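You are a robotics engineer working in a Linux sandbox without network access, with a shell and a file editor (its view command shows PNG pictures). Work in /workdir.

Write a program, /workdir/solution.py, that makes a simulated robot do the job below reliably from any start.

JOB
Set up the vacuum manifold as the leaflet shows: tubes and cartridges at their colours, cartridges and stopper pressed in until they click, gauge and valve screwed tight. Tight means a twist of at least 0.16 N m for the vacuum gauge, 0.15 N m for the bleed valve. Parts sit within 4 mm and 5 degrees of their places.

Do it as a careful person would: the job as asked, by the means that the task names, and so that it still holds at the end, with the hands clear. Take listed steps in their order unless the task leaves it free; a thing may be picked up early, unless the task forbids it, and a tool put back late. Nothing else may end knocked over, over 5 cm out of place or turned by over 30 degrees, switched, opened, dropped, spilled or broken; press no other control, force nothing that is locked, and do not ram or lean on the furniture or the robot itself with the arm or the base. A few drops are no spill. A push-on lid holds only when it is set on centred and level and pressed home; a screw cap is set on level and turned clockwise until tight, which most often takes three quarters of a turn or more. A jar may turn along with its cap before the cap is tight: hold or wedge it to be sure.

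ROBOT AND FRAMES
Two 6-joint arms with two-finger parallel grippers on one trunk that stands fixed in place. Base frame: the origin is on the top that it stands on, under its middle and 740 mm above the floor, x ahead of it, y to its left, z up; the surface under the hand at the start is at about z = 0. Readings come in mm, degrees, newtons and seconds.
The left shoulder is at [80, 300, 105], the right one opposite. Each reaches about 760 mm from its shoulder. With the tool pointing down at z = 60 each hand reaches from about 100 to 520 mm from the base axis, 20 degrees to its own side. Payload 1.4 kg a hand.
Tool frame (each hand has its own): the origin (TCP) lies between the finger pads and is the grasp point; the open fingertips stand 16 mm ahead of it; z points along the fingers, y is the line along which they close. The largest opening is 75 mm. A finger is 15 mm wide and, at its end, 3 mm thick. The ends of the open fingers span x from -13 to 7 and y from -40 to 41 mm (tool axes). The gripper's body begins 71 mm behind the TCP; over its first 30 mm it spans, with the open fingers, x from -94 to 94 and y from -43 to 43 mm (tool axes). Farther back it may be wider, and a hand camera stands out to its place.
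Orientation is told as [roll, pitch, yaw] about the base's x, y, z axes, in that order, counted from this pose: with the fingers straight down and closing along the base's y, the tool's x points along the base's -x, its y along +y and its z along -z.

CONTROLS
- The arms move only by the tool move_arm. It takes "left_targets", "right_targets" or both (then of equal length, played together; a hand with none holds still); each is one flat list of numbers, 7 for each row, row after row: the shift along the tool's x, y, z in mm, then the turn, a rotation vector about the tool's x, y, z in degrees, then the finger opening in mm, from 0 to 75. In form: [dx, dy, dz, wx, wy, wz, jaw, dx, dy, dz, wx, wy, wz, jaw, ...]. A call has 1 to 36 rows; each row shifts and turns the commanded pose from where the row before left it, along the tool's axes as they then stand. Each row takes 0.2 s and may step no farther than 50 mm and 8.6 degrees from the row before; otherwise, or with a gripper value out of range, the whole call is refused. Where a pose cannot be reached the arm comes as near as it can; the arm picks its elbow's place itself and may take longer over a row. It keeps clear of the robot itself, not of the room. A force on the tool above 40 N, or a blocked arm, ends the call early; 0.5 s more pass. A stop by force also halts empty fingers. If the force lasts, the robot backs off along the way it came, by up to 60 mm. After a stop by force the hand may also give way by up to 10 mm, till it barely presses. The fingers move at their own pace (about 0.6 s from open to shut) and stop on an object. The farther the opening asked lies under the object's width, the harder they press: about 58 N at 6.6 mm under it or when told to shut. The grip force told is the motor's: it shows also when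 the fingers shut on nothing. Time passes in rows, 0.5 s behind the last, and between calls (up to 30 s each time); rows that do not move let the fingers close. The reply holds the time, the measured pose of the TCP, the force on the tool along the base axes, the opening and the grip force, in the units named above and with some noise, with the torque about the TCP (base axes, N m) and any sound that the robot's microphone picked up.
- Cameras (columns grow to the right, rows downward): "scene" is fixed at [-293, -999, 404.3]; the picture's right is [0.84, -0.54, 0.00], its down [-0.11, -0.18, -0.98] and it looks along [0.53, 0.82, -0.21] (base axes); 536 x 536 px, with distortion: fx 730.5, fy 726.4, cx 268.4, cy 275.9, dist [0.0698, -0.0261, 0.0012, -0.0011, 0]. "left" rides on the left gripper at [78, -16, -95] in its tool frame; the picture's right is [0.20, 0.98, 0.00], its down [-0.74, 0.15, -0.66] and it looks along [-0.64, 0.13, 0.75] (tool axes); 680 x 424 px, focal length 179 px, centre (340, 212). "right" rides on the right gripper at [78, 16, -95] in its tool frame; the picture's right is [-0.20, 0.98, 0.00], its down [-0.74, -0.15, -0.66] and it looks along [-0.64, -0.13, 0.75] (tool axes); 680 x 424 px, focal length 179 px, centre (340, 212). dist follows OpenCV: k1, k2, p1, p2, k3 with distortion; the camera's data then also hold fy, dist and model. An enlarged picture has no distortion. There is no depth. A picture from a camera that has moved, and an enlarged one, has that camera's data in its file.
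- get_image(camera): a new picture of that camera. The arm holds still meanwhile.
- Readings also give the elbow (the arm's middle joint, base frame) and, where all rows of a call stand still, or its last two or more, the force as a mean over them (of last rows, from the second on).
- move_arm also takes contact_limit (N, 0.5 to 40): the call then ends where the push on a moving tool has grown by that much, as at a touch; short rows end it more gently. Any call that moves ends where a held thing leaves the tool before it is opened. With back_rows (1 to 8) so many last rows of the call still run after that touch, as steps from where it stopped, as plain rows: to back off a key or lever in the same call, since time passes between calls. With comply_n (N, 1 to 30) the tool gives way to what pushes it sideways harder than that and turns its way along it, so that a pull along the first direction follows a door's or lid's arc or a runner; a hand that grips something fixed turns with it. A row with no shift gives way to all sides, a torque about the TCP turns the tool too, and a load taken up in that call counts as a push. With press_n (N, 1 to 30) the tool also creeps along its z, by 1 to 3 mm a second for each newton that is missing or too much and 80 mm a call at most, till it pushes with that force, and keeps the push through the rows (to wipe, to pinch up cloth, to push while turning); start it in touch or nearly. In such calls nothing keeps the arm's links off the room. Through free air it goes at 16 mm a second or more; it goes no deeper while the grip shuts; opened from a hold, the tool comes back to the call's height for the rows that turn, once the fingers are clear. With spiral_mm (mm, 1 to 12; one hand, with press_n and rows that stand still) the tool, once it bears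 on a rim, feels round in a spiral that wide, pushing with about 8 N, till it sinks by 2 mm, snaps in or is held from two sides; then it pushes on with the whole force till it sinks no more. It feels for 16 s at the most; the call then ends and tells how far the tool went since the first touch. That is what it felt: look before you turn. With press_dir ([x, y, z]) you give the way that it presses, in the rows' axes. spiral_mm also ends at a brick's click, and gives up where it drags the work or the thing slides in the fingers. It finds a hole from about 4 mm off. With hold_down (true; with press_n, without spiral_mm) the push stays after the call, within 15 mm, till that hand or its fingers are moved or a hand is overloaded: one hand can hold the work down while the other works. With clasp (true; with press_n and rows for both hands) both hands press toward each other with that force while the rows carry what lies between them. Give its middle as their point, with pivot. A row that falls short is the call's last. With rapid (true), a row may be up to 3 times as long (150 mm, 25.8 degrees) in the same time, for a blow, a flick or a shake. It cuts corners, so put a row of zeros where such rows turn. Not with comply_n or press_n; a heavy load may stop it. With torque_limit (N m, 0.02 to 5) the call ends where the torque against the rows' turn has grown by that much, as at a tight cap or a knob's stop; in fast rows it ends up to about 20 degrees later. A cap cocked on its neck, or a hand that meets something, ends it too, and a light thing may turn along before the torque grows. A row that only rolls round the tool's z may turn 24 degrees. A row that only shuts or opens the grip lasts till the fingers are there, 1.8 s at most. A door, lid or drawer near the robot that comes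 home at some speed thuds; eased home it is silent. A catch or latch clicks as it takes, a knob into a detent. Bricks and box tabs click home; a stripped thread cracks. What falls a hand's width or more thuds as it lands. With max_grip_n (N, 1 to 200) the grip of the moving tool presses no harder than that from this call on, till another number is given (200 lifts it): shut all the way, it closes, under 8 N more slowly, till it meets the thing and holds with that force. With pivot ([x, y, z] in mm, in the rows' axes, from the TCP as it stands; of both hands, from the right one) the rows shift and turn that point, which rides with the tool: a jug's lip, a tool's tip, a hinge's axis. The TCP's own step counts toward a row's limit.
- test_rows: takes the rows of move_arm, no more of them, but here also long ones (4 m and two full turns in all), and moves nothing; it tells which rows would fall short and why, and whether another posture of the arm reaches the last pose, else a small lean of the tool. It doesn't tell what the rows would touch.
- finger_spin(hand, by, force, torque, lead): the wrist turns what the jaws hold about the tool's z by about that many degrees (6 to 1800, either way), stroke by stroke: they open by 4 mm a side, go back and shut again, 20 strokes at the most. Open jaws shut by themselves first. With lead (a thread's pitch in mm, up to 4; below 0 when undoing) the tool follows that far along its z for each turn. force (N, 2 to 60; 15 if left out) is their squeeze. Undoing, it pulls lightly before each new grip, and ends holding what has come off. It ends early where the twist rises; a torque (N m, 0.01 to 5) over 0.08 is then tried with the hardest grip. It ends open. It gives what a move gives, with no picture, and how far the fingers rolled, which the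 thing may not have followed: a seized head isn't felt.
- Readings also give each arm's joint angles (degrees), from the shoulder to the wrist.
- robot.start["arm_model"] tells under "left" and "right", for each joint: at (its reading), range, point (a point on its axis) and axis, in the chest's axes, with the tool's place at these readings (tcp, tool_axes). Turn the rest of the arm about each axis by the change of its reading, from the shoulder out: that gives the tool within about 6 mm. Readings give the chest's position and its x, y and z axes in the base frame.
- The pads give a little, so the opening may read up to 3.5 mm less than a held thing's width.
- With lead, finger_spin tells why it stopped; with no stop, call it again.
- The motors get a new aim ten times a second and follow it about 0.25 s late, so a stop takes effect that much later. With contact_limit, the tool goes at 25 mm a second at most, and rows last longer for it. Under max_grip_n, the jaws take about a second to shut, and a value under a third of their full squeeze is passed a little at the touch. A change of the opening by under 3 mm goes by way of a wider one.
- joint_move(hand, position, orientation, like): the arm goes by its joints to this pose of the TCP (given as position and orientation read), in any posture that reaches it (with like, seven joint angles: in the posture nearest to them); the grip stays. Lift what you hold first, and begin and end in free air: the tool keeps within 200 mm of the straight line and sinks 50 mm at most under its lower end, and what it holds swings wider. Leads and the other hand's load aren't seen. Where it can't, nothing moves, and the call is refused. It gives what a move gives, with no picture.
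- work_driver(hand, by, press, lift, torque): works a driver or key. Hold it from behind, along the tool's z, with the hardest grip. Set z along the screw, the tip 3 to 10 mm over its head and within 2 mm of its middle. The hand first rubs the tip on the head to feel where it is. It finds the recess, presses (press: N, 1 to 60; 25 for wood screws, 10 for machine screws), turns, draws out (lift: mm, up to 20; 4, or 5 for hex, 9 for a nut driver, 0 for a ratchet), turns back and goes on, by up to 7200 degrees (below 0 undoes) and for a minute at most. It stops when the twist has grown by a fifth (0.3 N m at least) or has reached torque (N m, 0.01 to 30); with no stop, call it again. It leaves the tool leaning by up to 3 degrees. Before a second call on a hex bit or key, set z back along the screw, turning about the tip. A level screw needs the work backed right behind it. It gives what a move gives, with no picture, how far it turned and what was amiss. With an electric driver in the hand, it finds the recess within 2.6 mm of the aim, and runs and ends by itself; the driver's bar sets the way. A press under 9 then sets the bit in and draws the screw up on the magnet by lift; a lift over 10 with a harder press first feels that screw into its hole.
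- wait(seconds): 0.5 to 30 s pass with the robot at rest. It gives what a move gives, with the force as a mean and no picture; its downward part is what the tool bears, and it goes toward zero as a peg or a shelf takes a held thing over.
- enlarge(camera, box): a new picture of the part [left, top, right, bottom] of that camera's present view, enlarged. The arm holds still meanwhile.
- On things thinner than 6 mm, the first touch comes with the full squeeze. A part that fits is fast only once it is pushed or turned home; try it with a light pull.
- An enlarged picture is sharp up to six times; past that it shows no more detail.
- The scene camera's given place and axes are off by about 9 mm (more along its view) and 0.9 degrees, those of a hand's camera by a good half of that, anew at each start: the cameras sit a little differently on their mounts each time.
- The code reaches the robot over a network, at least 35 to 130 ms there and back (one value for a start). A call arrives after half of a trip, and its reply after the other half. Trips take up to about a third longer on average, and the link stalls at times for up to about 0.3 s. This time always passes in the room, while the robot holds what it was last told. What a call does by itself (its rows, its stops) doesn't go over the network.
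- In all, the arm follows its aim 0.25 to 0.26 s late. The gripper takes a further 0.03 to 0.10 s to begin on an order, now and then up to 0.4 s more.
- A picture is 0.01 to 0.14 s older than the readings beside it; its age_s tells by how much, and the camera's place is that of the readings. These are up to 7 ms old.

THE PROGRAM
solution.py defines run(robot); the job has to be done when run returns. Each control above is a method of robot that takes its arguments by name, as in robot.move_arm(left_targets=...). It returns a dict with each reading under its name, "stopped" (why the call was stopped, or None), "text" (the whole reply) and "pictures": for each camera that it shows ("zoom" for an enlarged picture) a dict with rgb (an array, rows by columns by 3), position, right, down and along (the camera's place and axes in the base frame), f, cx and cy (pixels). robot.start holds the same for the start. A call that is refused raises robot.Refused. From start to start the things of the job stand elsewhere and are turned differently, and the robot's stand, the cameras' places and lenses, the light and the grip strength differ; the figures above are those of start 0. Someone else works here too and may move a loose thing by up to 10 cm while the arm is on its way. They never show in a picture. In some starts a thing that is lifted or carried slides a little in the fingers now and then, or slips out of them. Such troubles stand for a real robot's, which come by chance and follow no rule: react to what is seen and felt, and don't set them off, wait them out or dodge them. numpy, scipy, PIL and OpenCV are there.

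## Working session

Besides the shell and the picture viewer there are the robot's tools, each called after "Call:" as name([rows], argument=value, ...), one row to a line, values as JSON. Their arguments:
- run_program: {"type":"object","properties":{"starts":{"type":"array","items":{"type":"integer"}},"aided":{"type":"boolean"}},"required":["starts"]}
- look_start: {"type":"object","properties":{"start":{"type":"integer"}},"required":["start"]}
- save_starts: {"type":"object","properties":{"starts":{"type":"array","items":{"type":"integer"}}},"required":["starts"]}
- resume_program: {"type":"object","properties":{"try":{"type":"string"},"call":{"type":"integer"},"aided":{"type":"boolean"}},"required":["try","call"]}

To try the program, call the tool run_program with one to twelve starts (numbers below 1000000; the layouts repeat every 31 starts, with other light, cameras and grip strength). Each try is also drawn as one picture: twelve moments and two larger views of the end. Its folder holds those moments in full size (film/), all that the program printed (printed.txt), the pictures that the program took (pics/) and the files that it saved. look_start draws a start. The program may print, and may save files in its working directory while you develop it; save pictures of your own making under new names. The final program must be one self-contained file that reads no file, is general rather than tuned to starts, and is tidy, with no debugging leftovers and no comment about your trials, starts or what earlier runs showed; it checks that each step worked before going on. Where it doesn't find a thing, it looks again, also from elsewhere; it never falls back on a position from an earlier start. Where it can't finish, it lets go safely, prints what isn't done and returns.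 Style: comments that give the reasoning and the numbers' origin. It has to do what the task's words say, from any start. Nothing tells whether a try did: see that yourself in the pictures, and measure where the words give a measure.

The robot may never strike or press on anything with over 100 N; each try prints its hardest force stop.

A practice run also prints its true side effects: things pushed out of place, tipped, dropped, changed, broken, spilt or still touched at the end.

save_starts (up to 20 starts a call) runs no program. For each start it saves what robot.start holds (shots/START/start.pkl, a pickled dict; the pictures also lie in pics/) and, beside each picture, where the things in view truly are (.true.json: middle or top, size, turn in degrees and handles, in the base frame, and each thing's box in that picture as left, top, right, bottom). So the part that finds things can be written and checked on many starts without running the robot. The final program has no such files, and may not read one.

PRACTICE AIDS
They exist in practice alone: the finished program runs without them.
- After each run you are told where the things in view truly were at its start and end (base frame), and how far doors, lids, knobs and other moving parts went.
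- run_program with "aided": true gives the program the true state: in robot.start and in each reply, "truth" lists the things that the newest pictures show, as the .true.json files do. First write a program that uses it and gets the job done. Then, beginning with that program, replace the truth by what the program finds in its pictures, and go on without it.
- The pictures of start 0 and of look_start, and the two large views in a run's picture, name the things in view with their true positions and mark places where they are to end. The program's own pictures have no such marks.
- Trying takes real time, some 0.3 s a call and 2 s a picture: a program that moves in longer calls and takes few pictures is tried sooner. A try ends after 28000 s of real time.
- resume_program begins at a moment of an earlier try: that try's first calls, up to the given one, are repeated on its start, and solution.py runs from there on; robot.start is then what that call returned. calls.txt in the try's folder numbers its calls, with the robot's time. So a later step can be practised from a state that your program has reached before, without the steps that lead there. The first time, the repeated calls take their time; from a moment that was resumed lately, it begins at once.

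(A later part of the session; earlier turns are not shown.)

```bash
cd /workdir; ls; ls src dev runs; wc src/*; cat src/a_geo.py src/b_vision.py
```

```text
dev
pics
runs
shots
solution.py
src
start0
tmp
dev:
__pycache__
body.py
build.py
cal0.py
dry.py
ed.py
fits.py
kin.py
m1.py
m2.py
m3.py
m4.py
m5.py
m6.py
m7.py
m8.py
meas.py
mont.py
off.py
pfit.py
rect.py
rig0.py
say.py
sol.py
t1.py
t2.py
t3.py
t4.py
t5.py
t6.py
t7.py
vis.py

runs:
002_start1
003_start10
004_start10
005_start10
006_start10
007_start0
007_start15
007_start8
008_start0
008_start10
008_start41
009_start0
009_start15
009_start16
009_start2
009_start5
009_start7
009_start8
009_start9
010_start10
011_start0
011_start7
011_start9
012_start10
013_start0
013_start10
013_start15
013_start9
014_start10
015_start10
016_start10
017_start0
017_start15
017_start9

src:
a_geo.py
b_vision.py
c_parts.py
d_calib.py
e_room.py
f_arm.py
g_find.py
h_plan.py
j_job.py
y_dev.py
z_dev.py
   212   1043   7647 src/a_geo.py
   311   2168  16606 src/b_vision.py
   186   1119   7564 src/c_parts.py
   101    733   5810 src/d_calib.py
   185   1459  10585 src/e_room.py
   299   1921  16049 src/f_arm.py
   513   3460  29791 src/g_find.py
   165   1281   9204 src/h_plan.py
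   194   1110   9492 src/j_job.py
    94    436   4194 src/y_dev.py
    29     67    671 src/z_dev.py
  2289  14797 117613 total
"""Sets up the vacuum manifold: rack, tubes, lid, gauge, valve, stopcocks, stopper, cartridges.

Everything is found with the two hand cameras, by fitting outlines of the parts to the pictures.
The large parts double as landmarks from which the errors of the arms' readings are estimated.
Lengths are mm, angles degrees, poses 4x4 matrices in the base frame.
"""
import heapq
import itertools
import math

import cv2
import numpy as np
from scipy import ndimage
from scipy.spatial import ConvexHull
from scipy.spatial.transform import Rotation

cv2.setNumThreads(1)

# ---------------------------------------------------------------------------------------------
# Geometry. Most helpers also take stacks of poses.

X, Y, Z = np.eye(3)
EYE = np.eye(4)
norm = np.linalg.norm


def vec(*values):
    return np.array(values, float)


def unit(v):
    return v / np.maximum(norm(v, axis=-1, keepdims=True), 1e-12)


def frame(rotation, position):
    pose = np.zeros(np.broadcast_shapes(np.shape(rotation)[:-2], np.shape(position)[:-1]) + (4, 4))
    pose[..., :3, :3], pose[..., :3, 3], pose[..., 3, 3] = rotation, position, 1
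    return pose


def slide(*offset):
    """Translation, by a vector or by three numbers."""
    return frame(np.eye(3), offset[0] if len(offset) == 1 else offset)


def turn(axis, angle, centre=None):
    """Rotation about a unit axis through the origin or the given centre."""
    k, a = np.cross(np.eye(3), axis), np.radians(angle)[..., None, None]
    pose = frame(np.eye(3) + np.sin(a) * k + (1 - np.cos(a)) * (k @ k), np.zeros(3))
    return pose if centre is None else slide(centre) @ pose @ slide(-centre)


def inv(pose):
    back = np.swapaxes(pose[..., :3, :3], -1, -2)
    return frame(back, -(back @ pose[..., :3, 3:])[..., 0])


def put(pose, points):
    """One point or a list of points, carried by a pose."""
    points = np.asarray(points, float)
    if points.ndim == 1:
        return pose[..., :3, :3] @ points + pose[..., :3, 3]
    return points @ np.swapaxes(pose[..., :3, :3], -1, -2) + pose[..., None, :3, 3]


def exp6(x):
    """Pose from a shift and a rotation vector (radians)."""
    return frame(Rotation.from_rotvec(np.array(x, float)[..., 3:]).as_matrix(), x[..., :3])


def log6(pose):
    return np.concatenate([pose[..., :3, 3], Rotation.from_matrix(pose[..., :3, :3]).as_rotvec()], -1)


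def adjoint(pose):
    """Carries small motions (shift, rotation) from the pose's own frame to the outer one."""
    out, r = np.zeros(pose.shape[:-2] + (6, 6)), pose[..., :3, :3]
    out[..., :3, :3] = out[..., 3:, 3:] = r
    out[..., :3, 3:] = np.cross(pose[..., :3, 3:], r, axis=-2)
    return out


def sigmas(*values):
    """Three lengths and three angles as a vector in mm and radians."""
    return np.r_[values[:3], np.radians(values[3:])]


def angle_between(a, b):
    return np.degrees(np.arccos(np.clip((unit(a) * unit(b)).sum(-1), -1, 1)))


def wrap(angle):
    return (angle + 180) % 360 - 180


def heading(v):
    return math.degrees(math.atan2(v[1], v[0]))


def upright(x, y, z, yaw):
    return slide(x, y, z) @ turn(Z, yaw)


def levelled(pose, z):
    """The upright pose at height z that is nearest to the given one."""
    return upright(pose[0, 3], pose[1, 3], z, heading(pose[:3, 0]))


def align(a, b):
    """The smallest rotation that takes direction a to direction b."""
    return turn(unit(np.cross(a, b)), angle_between(a, b))


def between(a, b, count):
    """Poses on the straight way from a (left out) to b."""
    t = np.arange(1, count + 1)[:, None] / count
    spin = Rotation.from_rotvec(t * log6(inv(a) @ b)[3:]).as_matrix()
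    return frame(a[:3, :3] @ spin, a[:3, 3] + t * (b[:3, 3] - a[:3, 3]))


def distance(a, b):
    """How far apart two poses are: mm, degrees."""
    x = log6(inv(a) @ b)
    return norm(x[..., :3], axis=-1), np.degrees(norm(x[..., 3:], axis=-1))


def corners(lo, hi):
    return np.array(list(itertools.product(*zip(lo, hi))), float)


def hull(points):
    """Outward planes (normal, offset) of the convex hull."""
    return np.unique(ConvexHull(points).equations.round(5), axis=0)


def hidden(points, eye, solids, shrink=0.25):
    """Which points have one of the convex solids between them and the eye."""
    out = np.zeros(len(points), bool)
    for planes in solids:
        a = points @ planes[:, :3].T + planes[:, 3] + shrink
        b = (eye - points) @ planes[:, :3].T
        t = -a / np.where(abs(b) < 1e-9, 1e-9, b)
        out |= np.maximum(np.where(b < 0, t, 0).max(1), 0) < np.minimum(np.where(b >= 0, t, 1).min(1), 1)
    return out


# ---------------------------------------------------------------------------------------------
# Arm kinematics. Link lengths and joint ranges are those of the robot's arm_model.
# side is +1 for the left arm and -1 for the right, which is its mirror image.

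JOINT_LOW = vec(-148, -88, 2, -88, 2, -118)
JOINT_HIGH = vec(173, 118, 175, 88, 178, 118)
UPPER_ARM, FOREARM, FOREARM_RISE, WRIST = 264.0, 245.0, 60.0, 74.0
FLANGE_TO_TOOL = slide(166.3, 0, -43.96) @ turn(Y, 90)
TOOL_DOWN = turn(Y, 180)


def arm_base(side):
    return vec(60, 300 * side, 105)


def joint_axes(side):
    """Each joint's axis in the frame of the link that it moves."""
    return [-side * Z, Y, Y, Y, side * Z, -side * X]


def links(side, q):
    """Frames of the six links, each with its origin on its joint, and of the tool."""
    offsets = [arm_base(side), (20, 0, 0), (0, 0, UPPER_ARM), (FOREARM, 0, FOREARM_RISE), (WRIST, 0, 0), (0, 0, 0)]
    angles = np.moveaxis(q - vec(0, 0, 90, 0, 90, 0), -1, 0)
    frames = [EYE]
    for offset, axis, angle in zip(offsets, joint_axes(side), angles):
        frames.append(frames[-1] @ slide(offset) @ turn(axis, angle))
    return frames[1:] + [frames[-1] @ FLANGE_TO_TOOL]


def forward(side, q):
    return links(side, q)[6]


def inverse(side, pose):
    """Joint angles (elbow up) for a tool pose; NaN beyond the arm's length."""
    flange = pose @ inv(FLANGE_TO_TOOL)
    w = flange[..., :3, 3] - arm_base(side)
    swing = np.arctan2(w[..., 1], w[..., 0])
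    r = turn(Z, -np.degrees(swing)) @ flange
    pitch = np.arctan2(-r[..., 2, 0], r[..., 0, 0])
    pitch = np.where(pitch < -2, pitch + 2 * np.pi, pitch)
    out = np.hypot(w[..., 0], w[..., 1]) - 20 - WRIST * np.cos(pitch)
    up = w[..., 2] + WRIST * np.sin(pitch)
    length = math.hypot(FOREARM, FOREARM_RISE)
    cosine = (out ** 2 + up ** 2 - UPPER_ARM ** 2 - length ** 2) / (2 * UPPER_ARM * length)
    bend = np.arccos(np.where(abs(cosine) <= 1, cosine, np.nan))
    shoulder = np.arctan2(out, up) - np.arctan2(length * np.sin(bend), UPPER_ARM + length * np.cos(bend))
    elbow = bend + math.atan2(FOREARM_RISE, FOREARM)
    return np.degrees(np.stack([-side * swing, shoulder, elbow, pitch - shoulder - elbow + np.pi / 2,
                                side * np.arcsin(np.clip(r[..., 1, 0], -1, 1)) + np.pi / 2,
                                -side * np.arctan2(-r[..., 1, 2], r[..., 1, 1])], -1))


def margin(q):
    """Degrees to the nearest joint limit. The elbow also keeps off its stretched position (13.8)."""
    low = np.maximum(JOINT_LOW, vec(-148, -88, 22, -88, 12, -118))
    high = np.minimum(JOINT_HIGH, vec(173, 118, 175, 88, 168, 118))
    return np.nan_to_num(np.minimum(q - low, high - q).min(-1), nan=-99)


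def nominal_camera(side):
    """Pose of the hand's camera in the tool frame, from the robot's description."""
    u, _, v = np.linalg.svd(np.array([[0.203 * side, 0.9792, 0], [-0.7384, 0.153 * side, -0.6568],
                                      [-0.6432, 0.1332 * side, 0.7541]]).T)
    return frame(u @ v, (78.3, -16.3 * side, -94.7))
# ---------------------------------------------------------------------------------------------
# Pictures and the fitting of outlines

COLOURS = ("red", "yellow", "green", "blue", "purple")  # from left to right in the leaflet

# Hue, its tolerance and the least saturation of each paint. The table has the blue bands' hue
# at less than half their saturation.
PAINTS = {"red": (0, 11, 0.45), "orange": (22, 9, 0.45), "yellow": (42, 13, 0.5), "green": (137, 30, 0.35),
          "blue": (219, 14, 0.6), "purple": (272, 24, 0.35)}


class Shot:
    """A picture, white-balanced, with its camera and the layers that are derived from it."""

    def __init__(self, picture, gains):
        self.rgb, self.gains, self.f = picture["rgb"], gains, picture["f"]
        self.centre = vec(picture["cx"], picture["cy"]) - 0.5
        self.size = vec(*self.rgb.shape[1::-1])
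        u, _, v = np.linalg.svd(np.array([picture["right"], picture["down"], picture["along"]]).T)
        self.read = frame(u @ v, picture["position"])
        self.cam = self.read
        self.screens = []  # convex solids, in the camera's frame, that hide what lies behind them
        self.cache = {}

    def pixels(self, local):
        return self.centre + self.f * local[..., :2] / np.maximum(local[..., 2:], 1)

    def project(self, points):
        return self.pixels(put(inv(self.cam), points))

    def inside(self, uv, border=0):
        return (uv >= border).all(-1) & (uv < self.size - 1 - border).all(-1)

    def sees(self, points, border=0):
        local = put(inv(self.cam), points)
        return (local[:, 2] > 20) & self.inside(self.pixels(local), border) & ~hidden(
            local, np.zeros(3), self.screens, -1.0)

    def on_plane(self, uv, z):
        """Where the sight lines through the pixels meet the height z."""
        flat = (np.asarray(uv, float) - self.centre) / self.f
        rays = np.concatenate([flat, np.ones_like(flat[..., :1])], -1) @ self.cam[:3, :3].T
        return self.cam[:3, 3] + rays * (z - self.cam[2, 3]) / np.minimum(rays[..., 2:], -1e-3)

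    def sample(self, layer, uv):
        ij = np.clip(np.rint(uv), 0, self.size - 1).astype(int)
        return layer[ij[..., 1], ij[..., 0]]

    def cached(self, key, make):
        if key not in self.cache:
            self.cache[key] = make()
        return self.cache[key]

    @property
    def image(self):
        return self.cached("image", lambda: cv2.GaussianBlur(self.rgb * self.gains.astype("f"), (0, 0), 0.7))

    @property
    def hsv(self):
        return self.cached("hsv", lambda: cv2.cvtColor(self.image + 4, cv2.COLOR_RGB2HSV))

    @property
    def blueness(self):
        """About 0.3 on the table, in its shadows too, and 0 on what is grey."""
        return self.cached("blueness", lambda: np.log((self.image[..., 2] + 4) / (self.image[..., 0] + 4)))

    @property
    def shade(self):
        """Brightness relative to the table nearby, which takes out exposure and broad shadows."""
        def make():
            grey = self.image.mean(2) + 4
            table = self.mask("table")[::8, ::8].astype("f")
            total = cv2.GaussianBlur(table * grey[::8, ::8], (0, 0), 5) + 0.02 * np.median(grey)
            return grey / cv2.resize(total / (cv2.GaussianBlur(table, (0, 0), 5) + 0.02), grey.shape[::-1])
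        return self.cached("shade", make)

    def mask(self, paint):
        def make():
            hue, saturation = self.hsv[..., 0], self.hsv[..., 1]
            if paint in PAINTS:
                middle, width, least = PAINTS[paint]
                return (abs(wrap(hue - middle)) < width) & (saturation > least) & (self.hsv[..., 2] > 40)
            if paint == "table":
                return (abs(hue - 210) < 22) & (saturation > 0.13) & (saturation < 0.58) & (self.hsv[..., 2] > 45)
            if paint == "bare":  # shiny things mirror the table's colour, but are not as even
                grey = np.log(self.image.mean(2) + 4)
                slope = np.hypot(*(cv2.Sobel(grey, -1, a, 1 - a, scale=1 / 8) for a in (1, 0)))
                return cv2.morphologyEx((self.mask("table") & (slope < 0.04)).astype("u1"), cv2.MORPH_OPEN,
                                        np.ones((6, 6), "u1")) > 0
            if paint == "white":
                return (saturation < 0.17) & (self.shade > 1.12)
            return (abs(self.blueness) < 0.14) & (self.shade < 0.78)
        return self.cached(paint, make)

    def layer(self, name):
        """What edges are sought in. For ribbed parts it is a matte, in which the ribs vanish."""
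        def make():
            if name == "brass":
                matte = np.clip(0.15 - self.blueness / 0.7, 0, 1)
            else:
                matte = np.clip(np.maximum((self.blueness - 0.05) / 0.15, (self.shade - 0.7) / 0.3), 0, 1)
            return np.repeat(cv2.GaussianBlur(120 * matte, (0, 0), 0.8)[..., None], 3, 2).astype("f")
        return self.image if name == "rgb" else self.cached(name, make)

    def edge_maps(self, name, step, faint=0.06):
        """Edge evidence (0..1) in eight directions, at every step-th pixel."""
        def make():
            small = cv2.resize(cv2.GaussianBlur(self.layer(name), (0, 0), 0.4 * step), None,
                               fx=1 / step, fy=1 / step, interpolation=cv2.INTER_AREA)
            gx, gy = (cv2.Sobel(np.log(small + 25), -1, a, 1 - a, scale=0.25) for a in (1, 0))
            xx, yy, xy = (gx * gx).mean(2), (gy * gy).mean(2), (gx * gy).mean(2)
            energy = xx + yy + 1e-12
            strength, maps = energy / (energy + faint ** 2), []
            for a in np.arange(8) * np.pi / 4:
                m = strength * np.maximum(((xx - yy) * math.cos(a) + 2 * xy * math.sin(a)) / energy, 0) ** 2
                maps.append(0.5 * cv2.dilate(m, np.ones((3, 3), "u1")) + 0.5 * cv2.GaussianBlur(m, (0, 0), 0.8))
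            return np.array(maps)
        return self.cached((name, step, faint), make)

    def blobs(self, paint, least, without=None):
        """Centres and areas of the patches of a paint."""
        mask = self.mask(paint) if without is None else self.mask(paint) & ~without
        _, _, stats, centres = cv2.connectedComponentsWithStats(mask.astype("u1"))
        keep = 1 + np.flatnonzero(stats[1:, 4] >= least)
        return centres[keep], stats[keep, 4]


class Model:
    """A thing's shape, built from boxes and cones: edges to fit, paints to check, room that it takes."""

    def __init__(self, gap, layer="rgb", faint=2.0):
        self.gap, self.layer, self.faint = gap, layer, faint
        self.points, self.tangents, self.cones, self.bowls = [], [], [], []
        self.pieces, self.solids = [], []  # corners of each convex piece; planes of the opaque ones
        self.contour = [] if layer == "rgb" else self.solids  # solids of which only the outer contour shows
        self.bulk = []  # (frame, half sizes, corner radius) of each piece, for clearances
        self.paints = []  # (points, their normals, paint, weight)

    def line(self, a, b, trim=0.8):
        a, b = vec(*a), vec(*b)
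        length = norm(b - a)
        trim = min(trim, length / 4)
        steps = np.linspace(trim, length - trim, max(2, int(length / self.gap)))
        self.points.append(a + steps[:, None] * unit(b - a))
        self.tangents.append(np.tile(unit(b - a), (len(steps), 1)))

    def rectangle(self, x, y, z, length, width, trim=2.0):
        ends = [(x + a * length / 2, y + b * width / 2, z) for a, b in ((-1, -1), (1, -1), (1, 1), (-1, 1))]
        for a, b in zip(ends, ends[1:] + ends[:1]):
            self.line(a, b, trim)

    def ring(self, place, z, radius):
        a = np.linspace(0, 2 * np.pi, max(10, int(6.3 * radius / self.gap)), endpoint=False)
        self.points.append(put(place, np.c_[radius * np.cos(a), radius * np.sin(a), 0 * a + z]))
        self.tangents.append(np.c_[-np.sin(a), np.cos(a), 0 * a] @ place[:3, :3].T)

    def piece(self, points, opaque):
        self.pieces.append(points)
        if opaque:
            self.solids.append(hull(points))

    def box(self, lo, hi, edges=True, opaque=True):
        lo, hi, ends = vec(*lo), vec(*hi), corners(lo, hi)
        self.piece(ends, opaque)
        self.bulk.append((slide((lo + hi) / 2), (hi - lo) / 2, 0.0))
        for i, k in itertools.product(range(8), (1, 2, 4)):
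            if edges and not i & k and norm(ends[i] - ends[i | k]) > 5:
                self.line(ends[i], ends[i | k], 2)

    def cone(self, z0, z1, r0, r1=None, rims=(1, 1), place=EYE, opaque=True, paint=None):
        r1 = r0 if r1 is None else r1
        self.cones.append((place, z0, z1, r0, r1))
        a = np.arange(12) * np.pi / 6
        self.piece(put(place, np.vstack([np.c_[r * np.cos(a), r * np.sin(a), 0 * a + z]
                                         for r, z in ((r0, z0), (r1, z1))])), opaque)
        radius = max(r0, r1)
        self.bulk.append((place @ slide(0, 0, (z0 + z1) / 2), vec(radius, radius, (z1 - z0) / 2), radius))
        for drawn, z, r in zip(rims, (z0, z1), (r0, r1)):
            if drawn:
                self.ring(place, z, r)
        if paint:
            normals = np.repeat(np.c_[np.cos(a), np.sin(a), 0 * a], 3, 0)
            spots = normals * r0 * 0.9 + np.outer(np.tile(np.linspace(z0, z1, 5)[1:-1], 12), Z)
            self.paints.append((put(place, spots), normals @ place[:3, :3].T, paint, 1 if paint == "white" else 3))

    def spots(self, points, normal, paint, weight):
        self.paints.append((np.array(points, float), np.tile(vec(*normal), (len(points), 1)), paint, weight))

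    def edges(self, eye):
        """The edge points seen from the eye and their directions, with the cones' silhouettes."""
        points, tangents = list(self.points), list(self.tangents)
        for place, z0, z1, r0, r1 in self.cones:
            e, slope = put(inv(place), eye), (r1 - r0) / (z1 - z0)
            cosine = (r0 + slope * (e[2] - z0)) / math.hypot(e[0], e[1])
            if abs(cosine) < 1:
                count = max(2, int((z1 - z0) / self.gap))
                z = z0 + (z1 - z0) * (np.arange(count) + 0.5) / count
                for a in math.atan2(e[1], e[0]) + vec(1, -1) * math.acos(cosine):
                    out = vec(math.cos(a), math.sin(a), 0)
                    points.append(put(place, np.outer(r0 + slope * (z - z0), out) + np.outer(z, Z)))
                    tangents.append(np.tile(place[:3, :3] @ unit(slope * out + Z), (count, 1)))
        for centre, radius in self.bowls:  # lower halves of balls
            ray, a = unit(eye - centre), np.linspace(0, 2 * np.pi, int(8 * radius / self.gap))[:, None]
            out = np.cos(a) * unit(np.cross(ray, Z)) + np.sin(a) * unit(np.cross(ray, np.cross(ray, Z)))
            points.append((centre + radius * out)[out[:, 2] < 0])
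            tangents.append(np.cross(ray, out)[out[:, 2] < 0])
        points, tangents = np.vstack(points), np.vstack(tangents)
        seen = ~hidden(2 * points - eye, eye, self.contour) if self.contour else ~hidden(points, eye, self.solids)
        return points[seen], tangents[seen]


def outline(model, shot, pose):
    """The model's visible edge points: in its own frame, in pixels, and their normals in the picture."""
    local = inv(shot.cam) @ pose
    points, tangents = model.edges(inv(local)[:3, 3])
    ahead = put(local, points)
    uv = shot.pixels(ahead)
    along = shot.pixels(ahead + 0.1 * tangents @ local[:3, :3].T) - uv
    keep = (ahead[:, 2] > 20) & shot.inside(uv, 3) & (norm(along, axis=1) * ahead[:, 2] > 0.02 * shot.f)
    keep[keep] = ~hidden(ahead[keep], np.zeros(3), shot.screens, -1.0)
    along = unit(along[keep])
    return points[keep], uv[keep], np.c_[along[:, 1], -along[:, 0]]


def snap(image, uv, normals, reach):
    """For each point, the offset along its normal of the best edge within reach px, and its strength."""
    step = 0.5 if reach < 5 else 1.0
    offsets, across = np.arange(-reach - 2, reach + 2.01, step), np.c_[-normals[:, 1], normals[:, 0]]
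    profile = 0
    for side in (-1.5, 0, 1.5):
        at = ((uv + side * across)[:, None] + offsets[:, None] * normals[:, None]).astype("f")
        profile = profile + cv2.remap(image, at[..., 0], at[..., 1], cv2.INTER_LINEAR,
                                      borderMode=cv2.BORDER_REPLICATE) / 3
    k = int(1 / step)
    slope, offsets = norm(profile[:, 2 * k:] - profile[:, :-2 * k], axis=2) / 3.46, offsets[k:-k]
    peak = (slope[:, 1:-1] >= slope[:, 2:]) & (slope[:, 1:-1] > slope[:, :-2])
    score = np.where(peak, np.sqrt(slope[:, 1:-1]) * np.exp(-(offsets[1:-1] / reach) ** 2), 0)
    best, rows = score.argmax(1) + 1, np.arange(len(uv))
    a, b, c = slope[rows, best - 1], slope[rows, best], slope[rows, best + 1]
    fine = np.clip(0.5 * (a - c) / np.minimum(a - 2 * b + c, -1e-6), -0.5, 0.5)
    return offsets[best] + step * fine, np.where(score.max(1) > 0, b, 0)


def shifted(model, shot, pose, reach, step=2):
    """(score, pose) after the shift across the picture, within reach px, that best meets the edges."""
    points, uv, normals = outline(model, shot, pose)
    if len(points) < 10:
        return 0.0, pose
    k = int(reach / step) + 1
    maps = np.pad(shot.edge_maps(model.layer, step), ((0, 0), (k + 1, k + 1), (k + 1, k + 1)))
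    directions = np.rint(np.arctan2(normals[:, 1], normals[:, 0]) * 8 / np.pi).astype(int) % 8
    total = np.zeros((2 * k + 1, 2 * k + 1), "f")
    for d, (u, v) in zip(directions, np.rint((uv + 0.5) / step - 0.5).astype(int) + 1):
        total += maps[d, v:v + 2 * k + 1, u:u + 2 * k + 1]
    v, u = np.unravel_index(total.argmax(), total.shape)
    depth = np.median(put(inv(shot.cam) @ pose, points)[:, 2])
    return total.max() / len(points), slide(shot.cam[:3, :3] @ vec(u - k, v - k, 0) * step * depth / shot.f) @ pose


class Fit:
    """A fitted pose, the share of its edge points that meet an edge, their number, and its information."""

    def __init__(self, pose, good=0.0, count=0, information=None):
        self.pose, self.good, self.count, self.information = pose, good, count, information


def refine(model, shots, pose, prior, spread, axes=None, reaches=(8, 6, 4, 3, 2, 2)):
    """Robust least-squares fit of the outline to the pictures.

    The pose is drawn toward prior, with the given spread along and about the frame axes.
    """
    carry = adjoint(inv(prior if axes is None else axes) @ prior) / spread[:, None]
    stiffness = carry.T @ carry
    for reach in reaches:
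        rows, gaps, strengths = [], [], []
        for shot in shots:
            points, uv, normals = outline(model, shot, pose)
            if len(points):
                gap, strength = snap(shot.layer(model.layer), uv, normals, reach)
                local = inv(shot.cam) @ pose
                p = put(local, points)
                pull = (np.c_[normals, -(normals * p[:, :2]).sum(1) / p[:, 2]] * shot.f / p[:, 2:]) @ local[:3, :3]
                rows.append(np.c_[pull, np.cross(points, pull)])
                gaps.append(gap)
                strengths.append(strength)
        if sum(map(len, gaps)) < 10:
            return Fit(pose)
        rows, gaps, strengths = np.vstack(rows), np.concatenate(gaps), np.concatenate(strengths)
        trust = strengths ** 2 / (strengths ** 2 + 4 * model.faint ** 2) / max(1, 0.15 * reach ** 2)
        x, away = np.zeros(6), log6(inv(prior) @ pose)
        for scale in reach * vec(1, 0.6, 0.35, 0.25):
            weighted = rows.T * trust / (1 + ((gaps - rows @ x) / scale) ** 2) ** 2
            information = weighted @ rows + stiffness
            x = np.linalg.solve(information, weighted @ gaps - stiffness @ away)
        pose = pose @ exp6(x)
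    tolerance = np.maximum(1, (0.3 if model.layer == "rgb" else 0.6) * norm(rows[:, :3], axis=1))  # px
    met = (abs(gaps - rows @ x) < tolerance) & (strengths > model.faint)
    return Fit(pose, met.mean(), len(met), information)


def paint_score(model, shot, poses):
    """For each pose, how well the spots of the model that face the camera show their paints (0..1)."""
    total = weights = 0
    for points, normals, paint, weight in model.paints:
        world = put(poses, points)
        facing = (unit(shot.cam[:3, 3] - world) * (put(poses, points + normals) - world)).sum(-1)
        seen = shot.sees(world.reshape(-1, 3)).reshape(world.shape[:-1]) & ((facing > 0.2) | ~normals.any(1))
        total = total + weight * (shot.sample(shot.mask(paint), shot.project(world)) & seen).sum(-1) / np.maximum(
            seen.sum(-1), 3)
        weights = weights + weight * np.minimum(seen.sum(-1) / 3, 1)
    return total / np.maximum(weights, 1.5)
```

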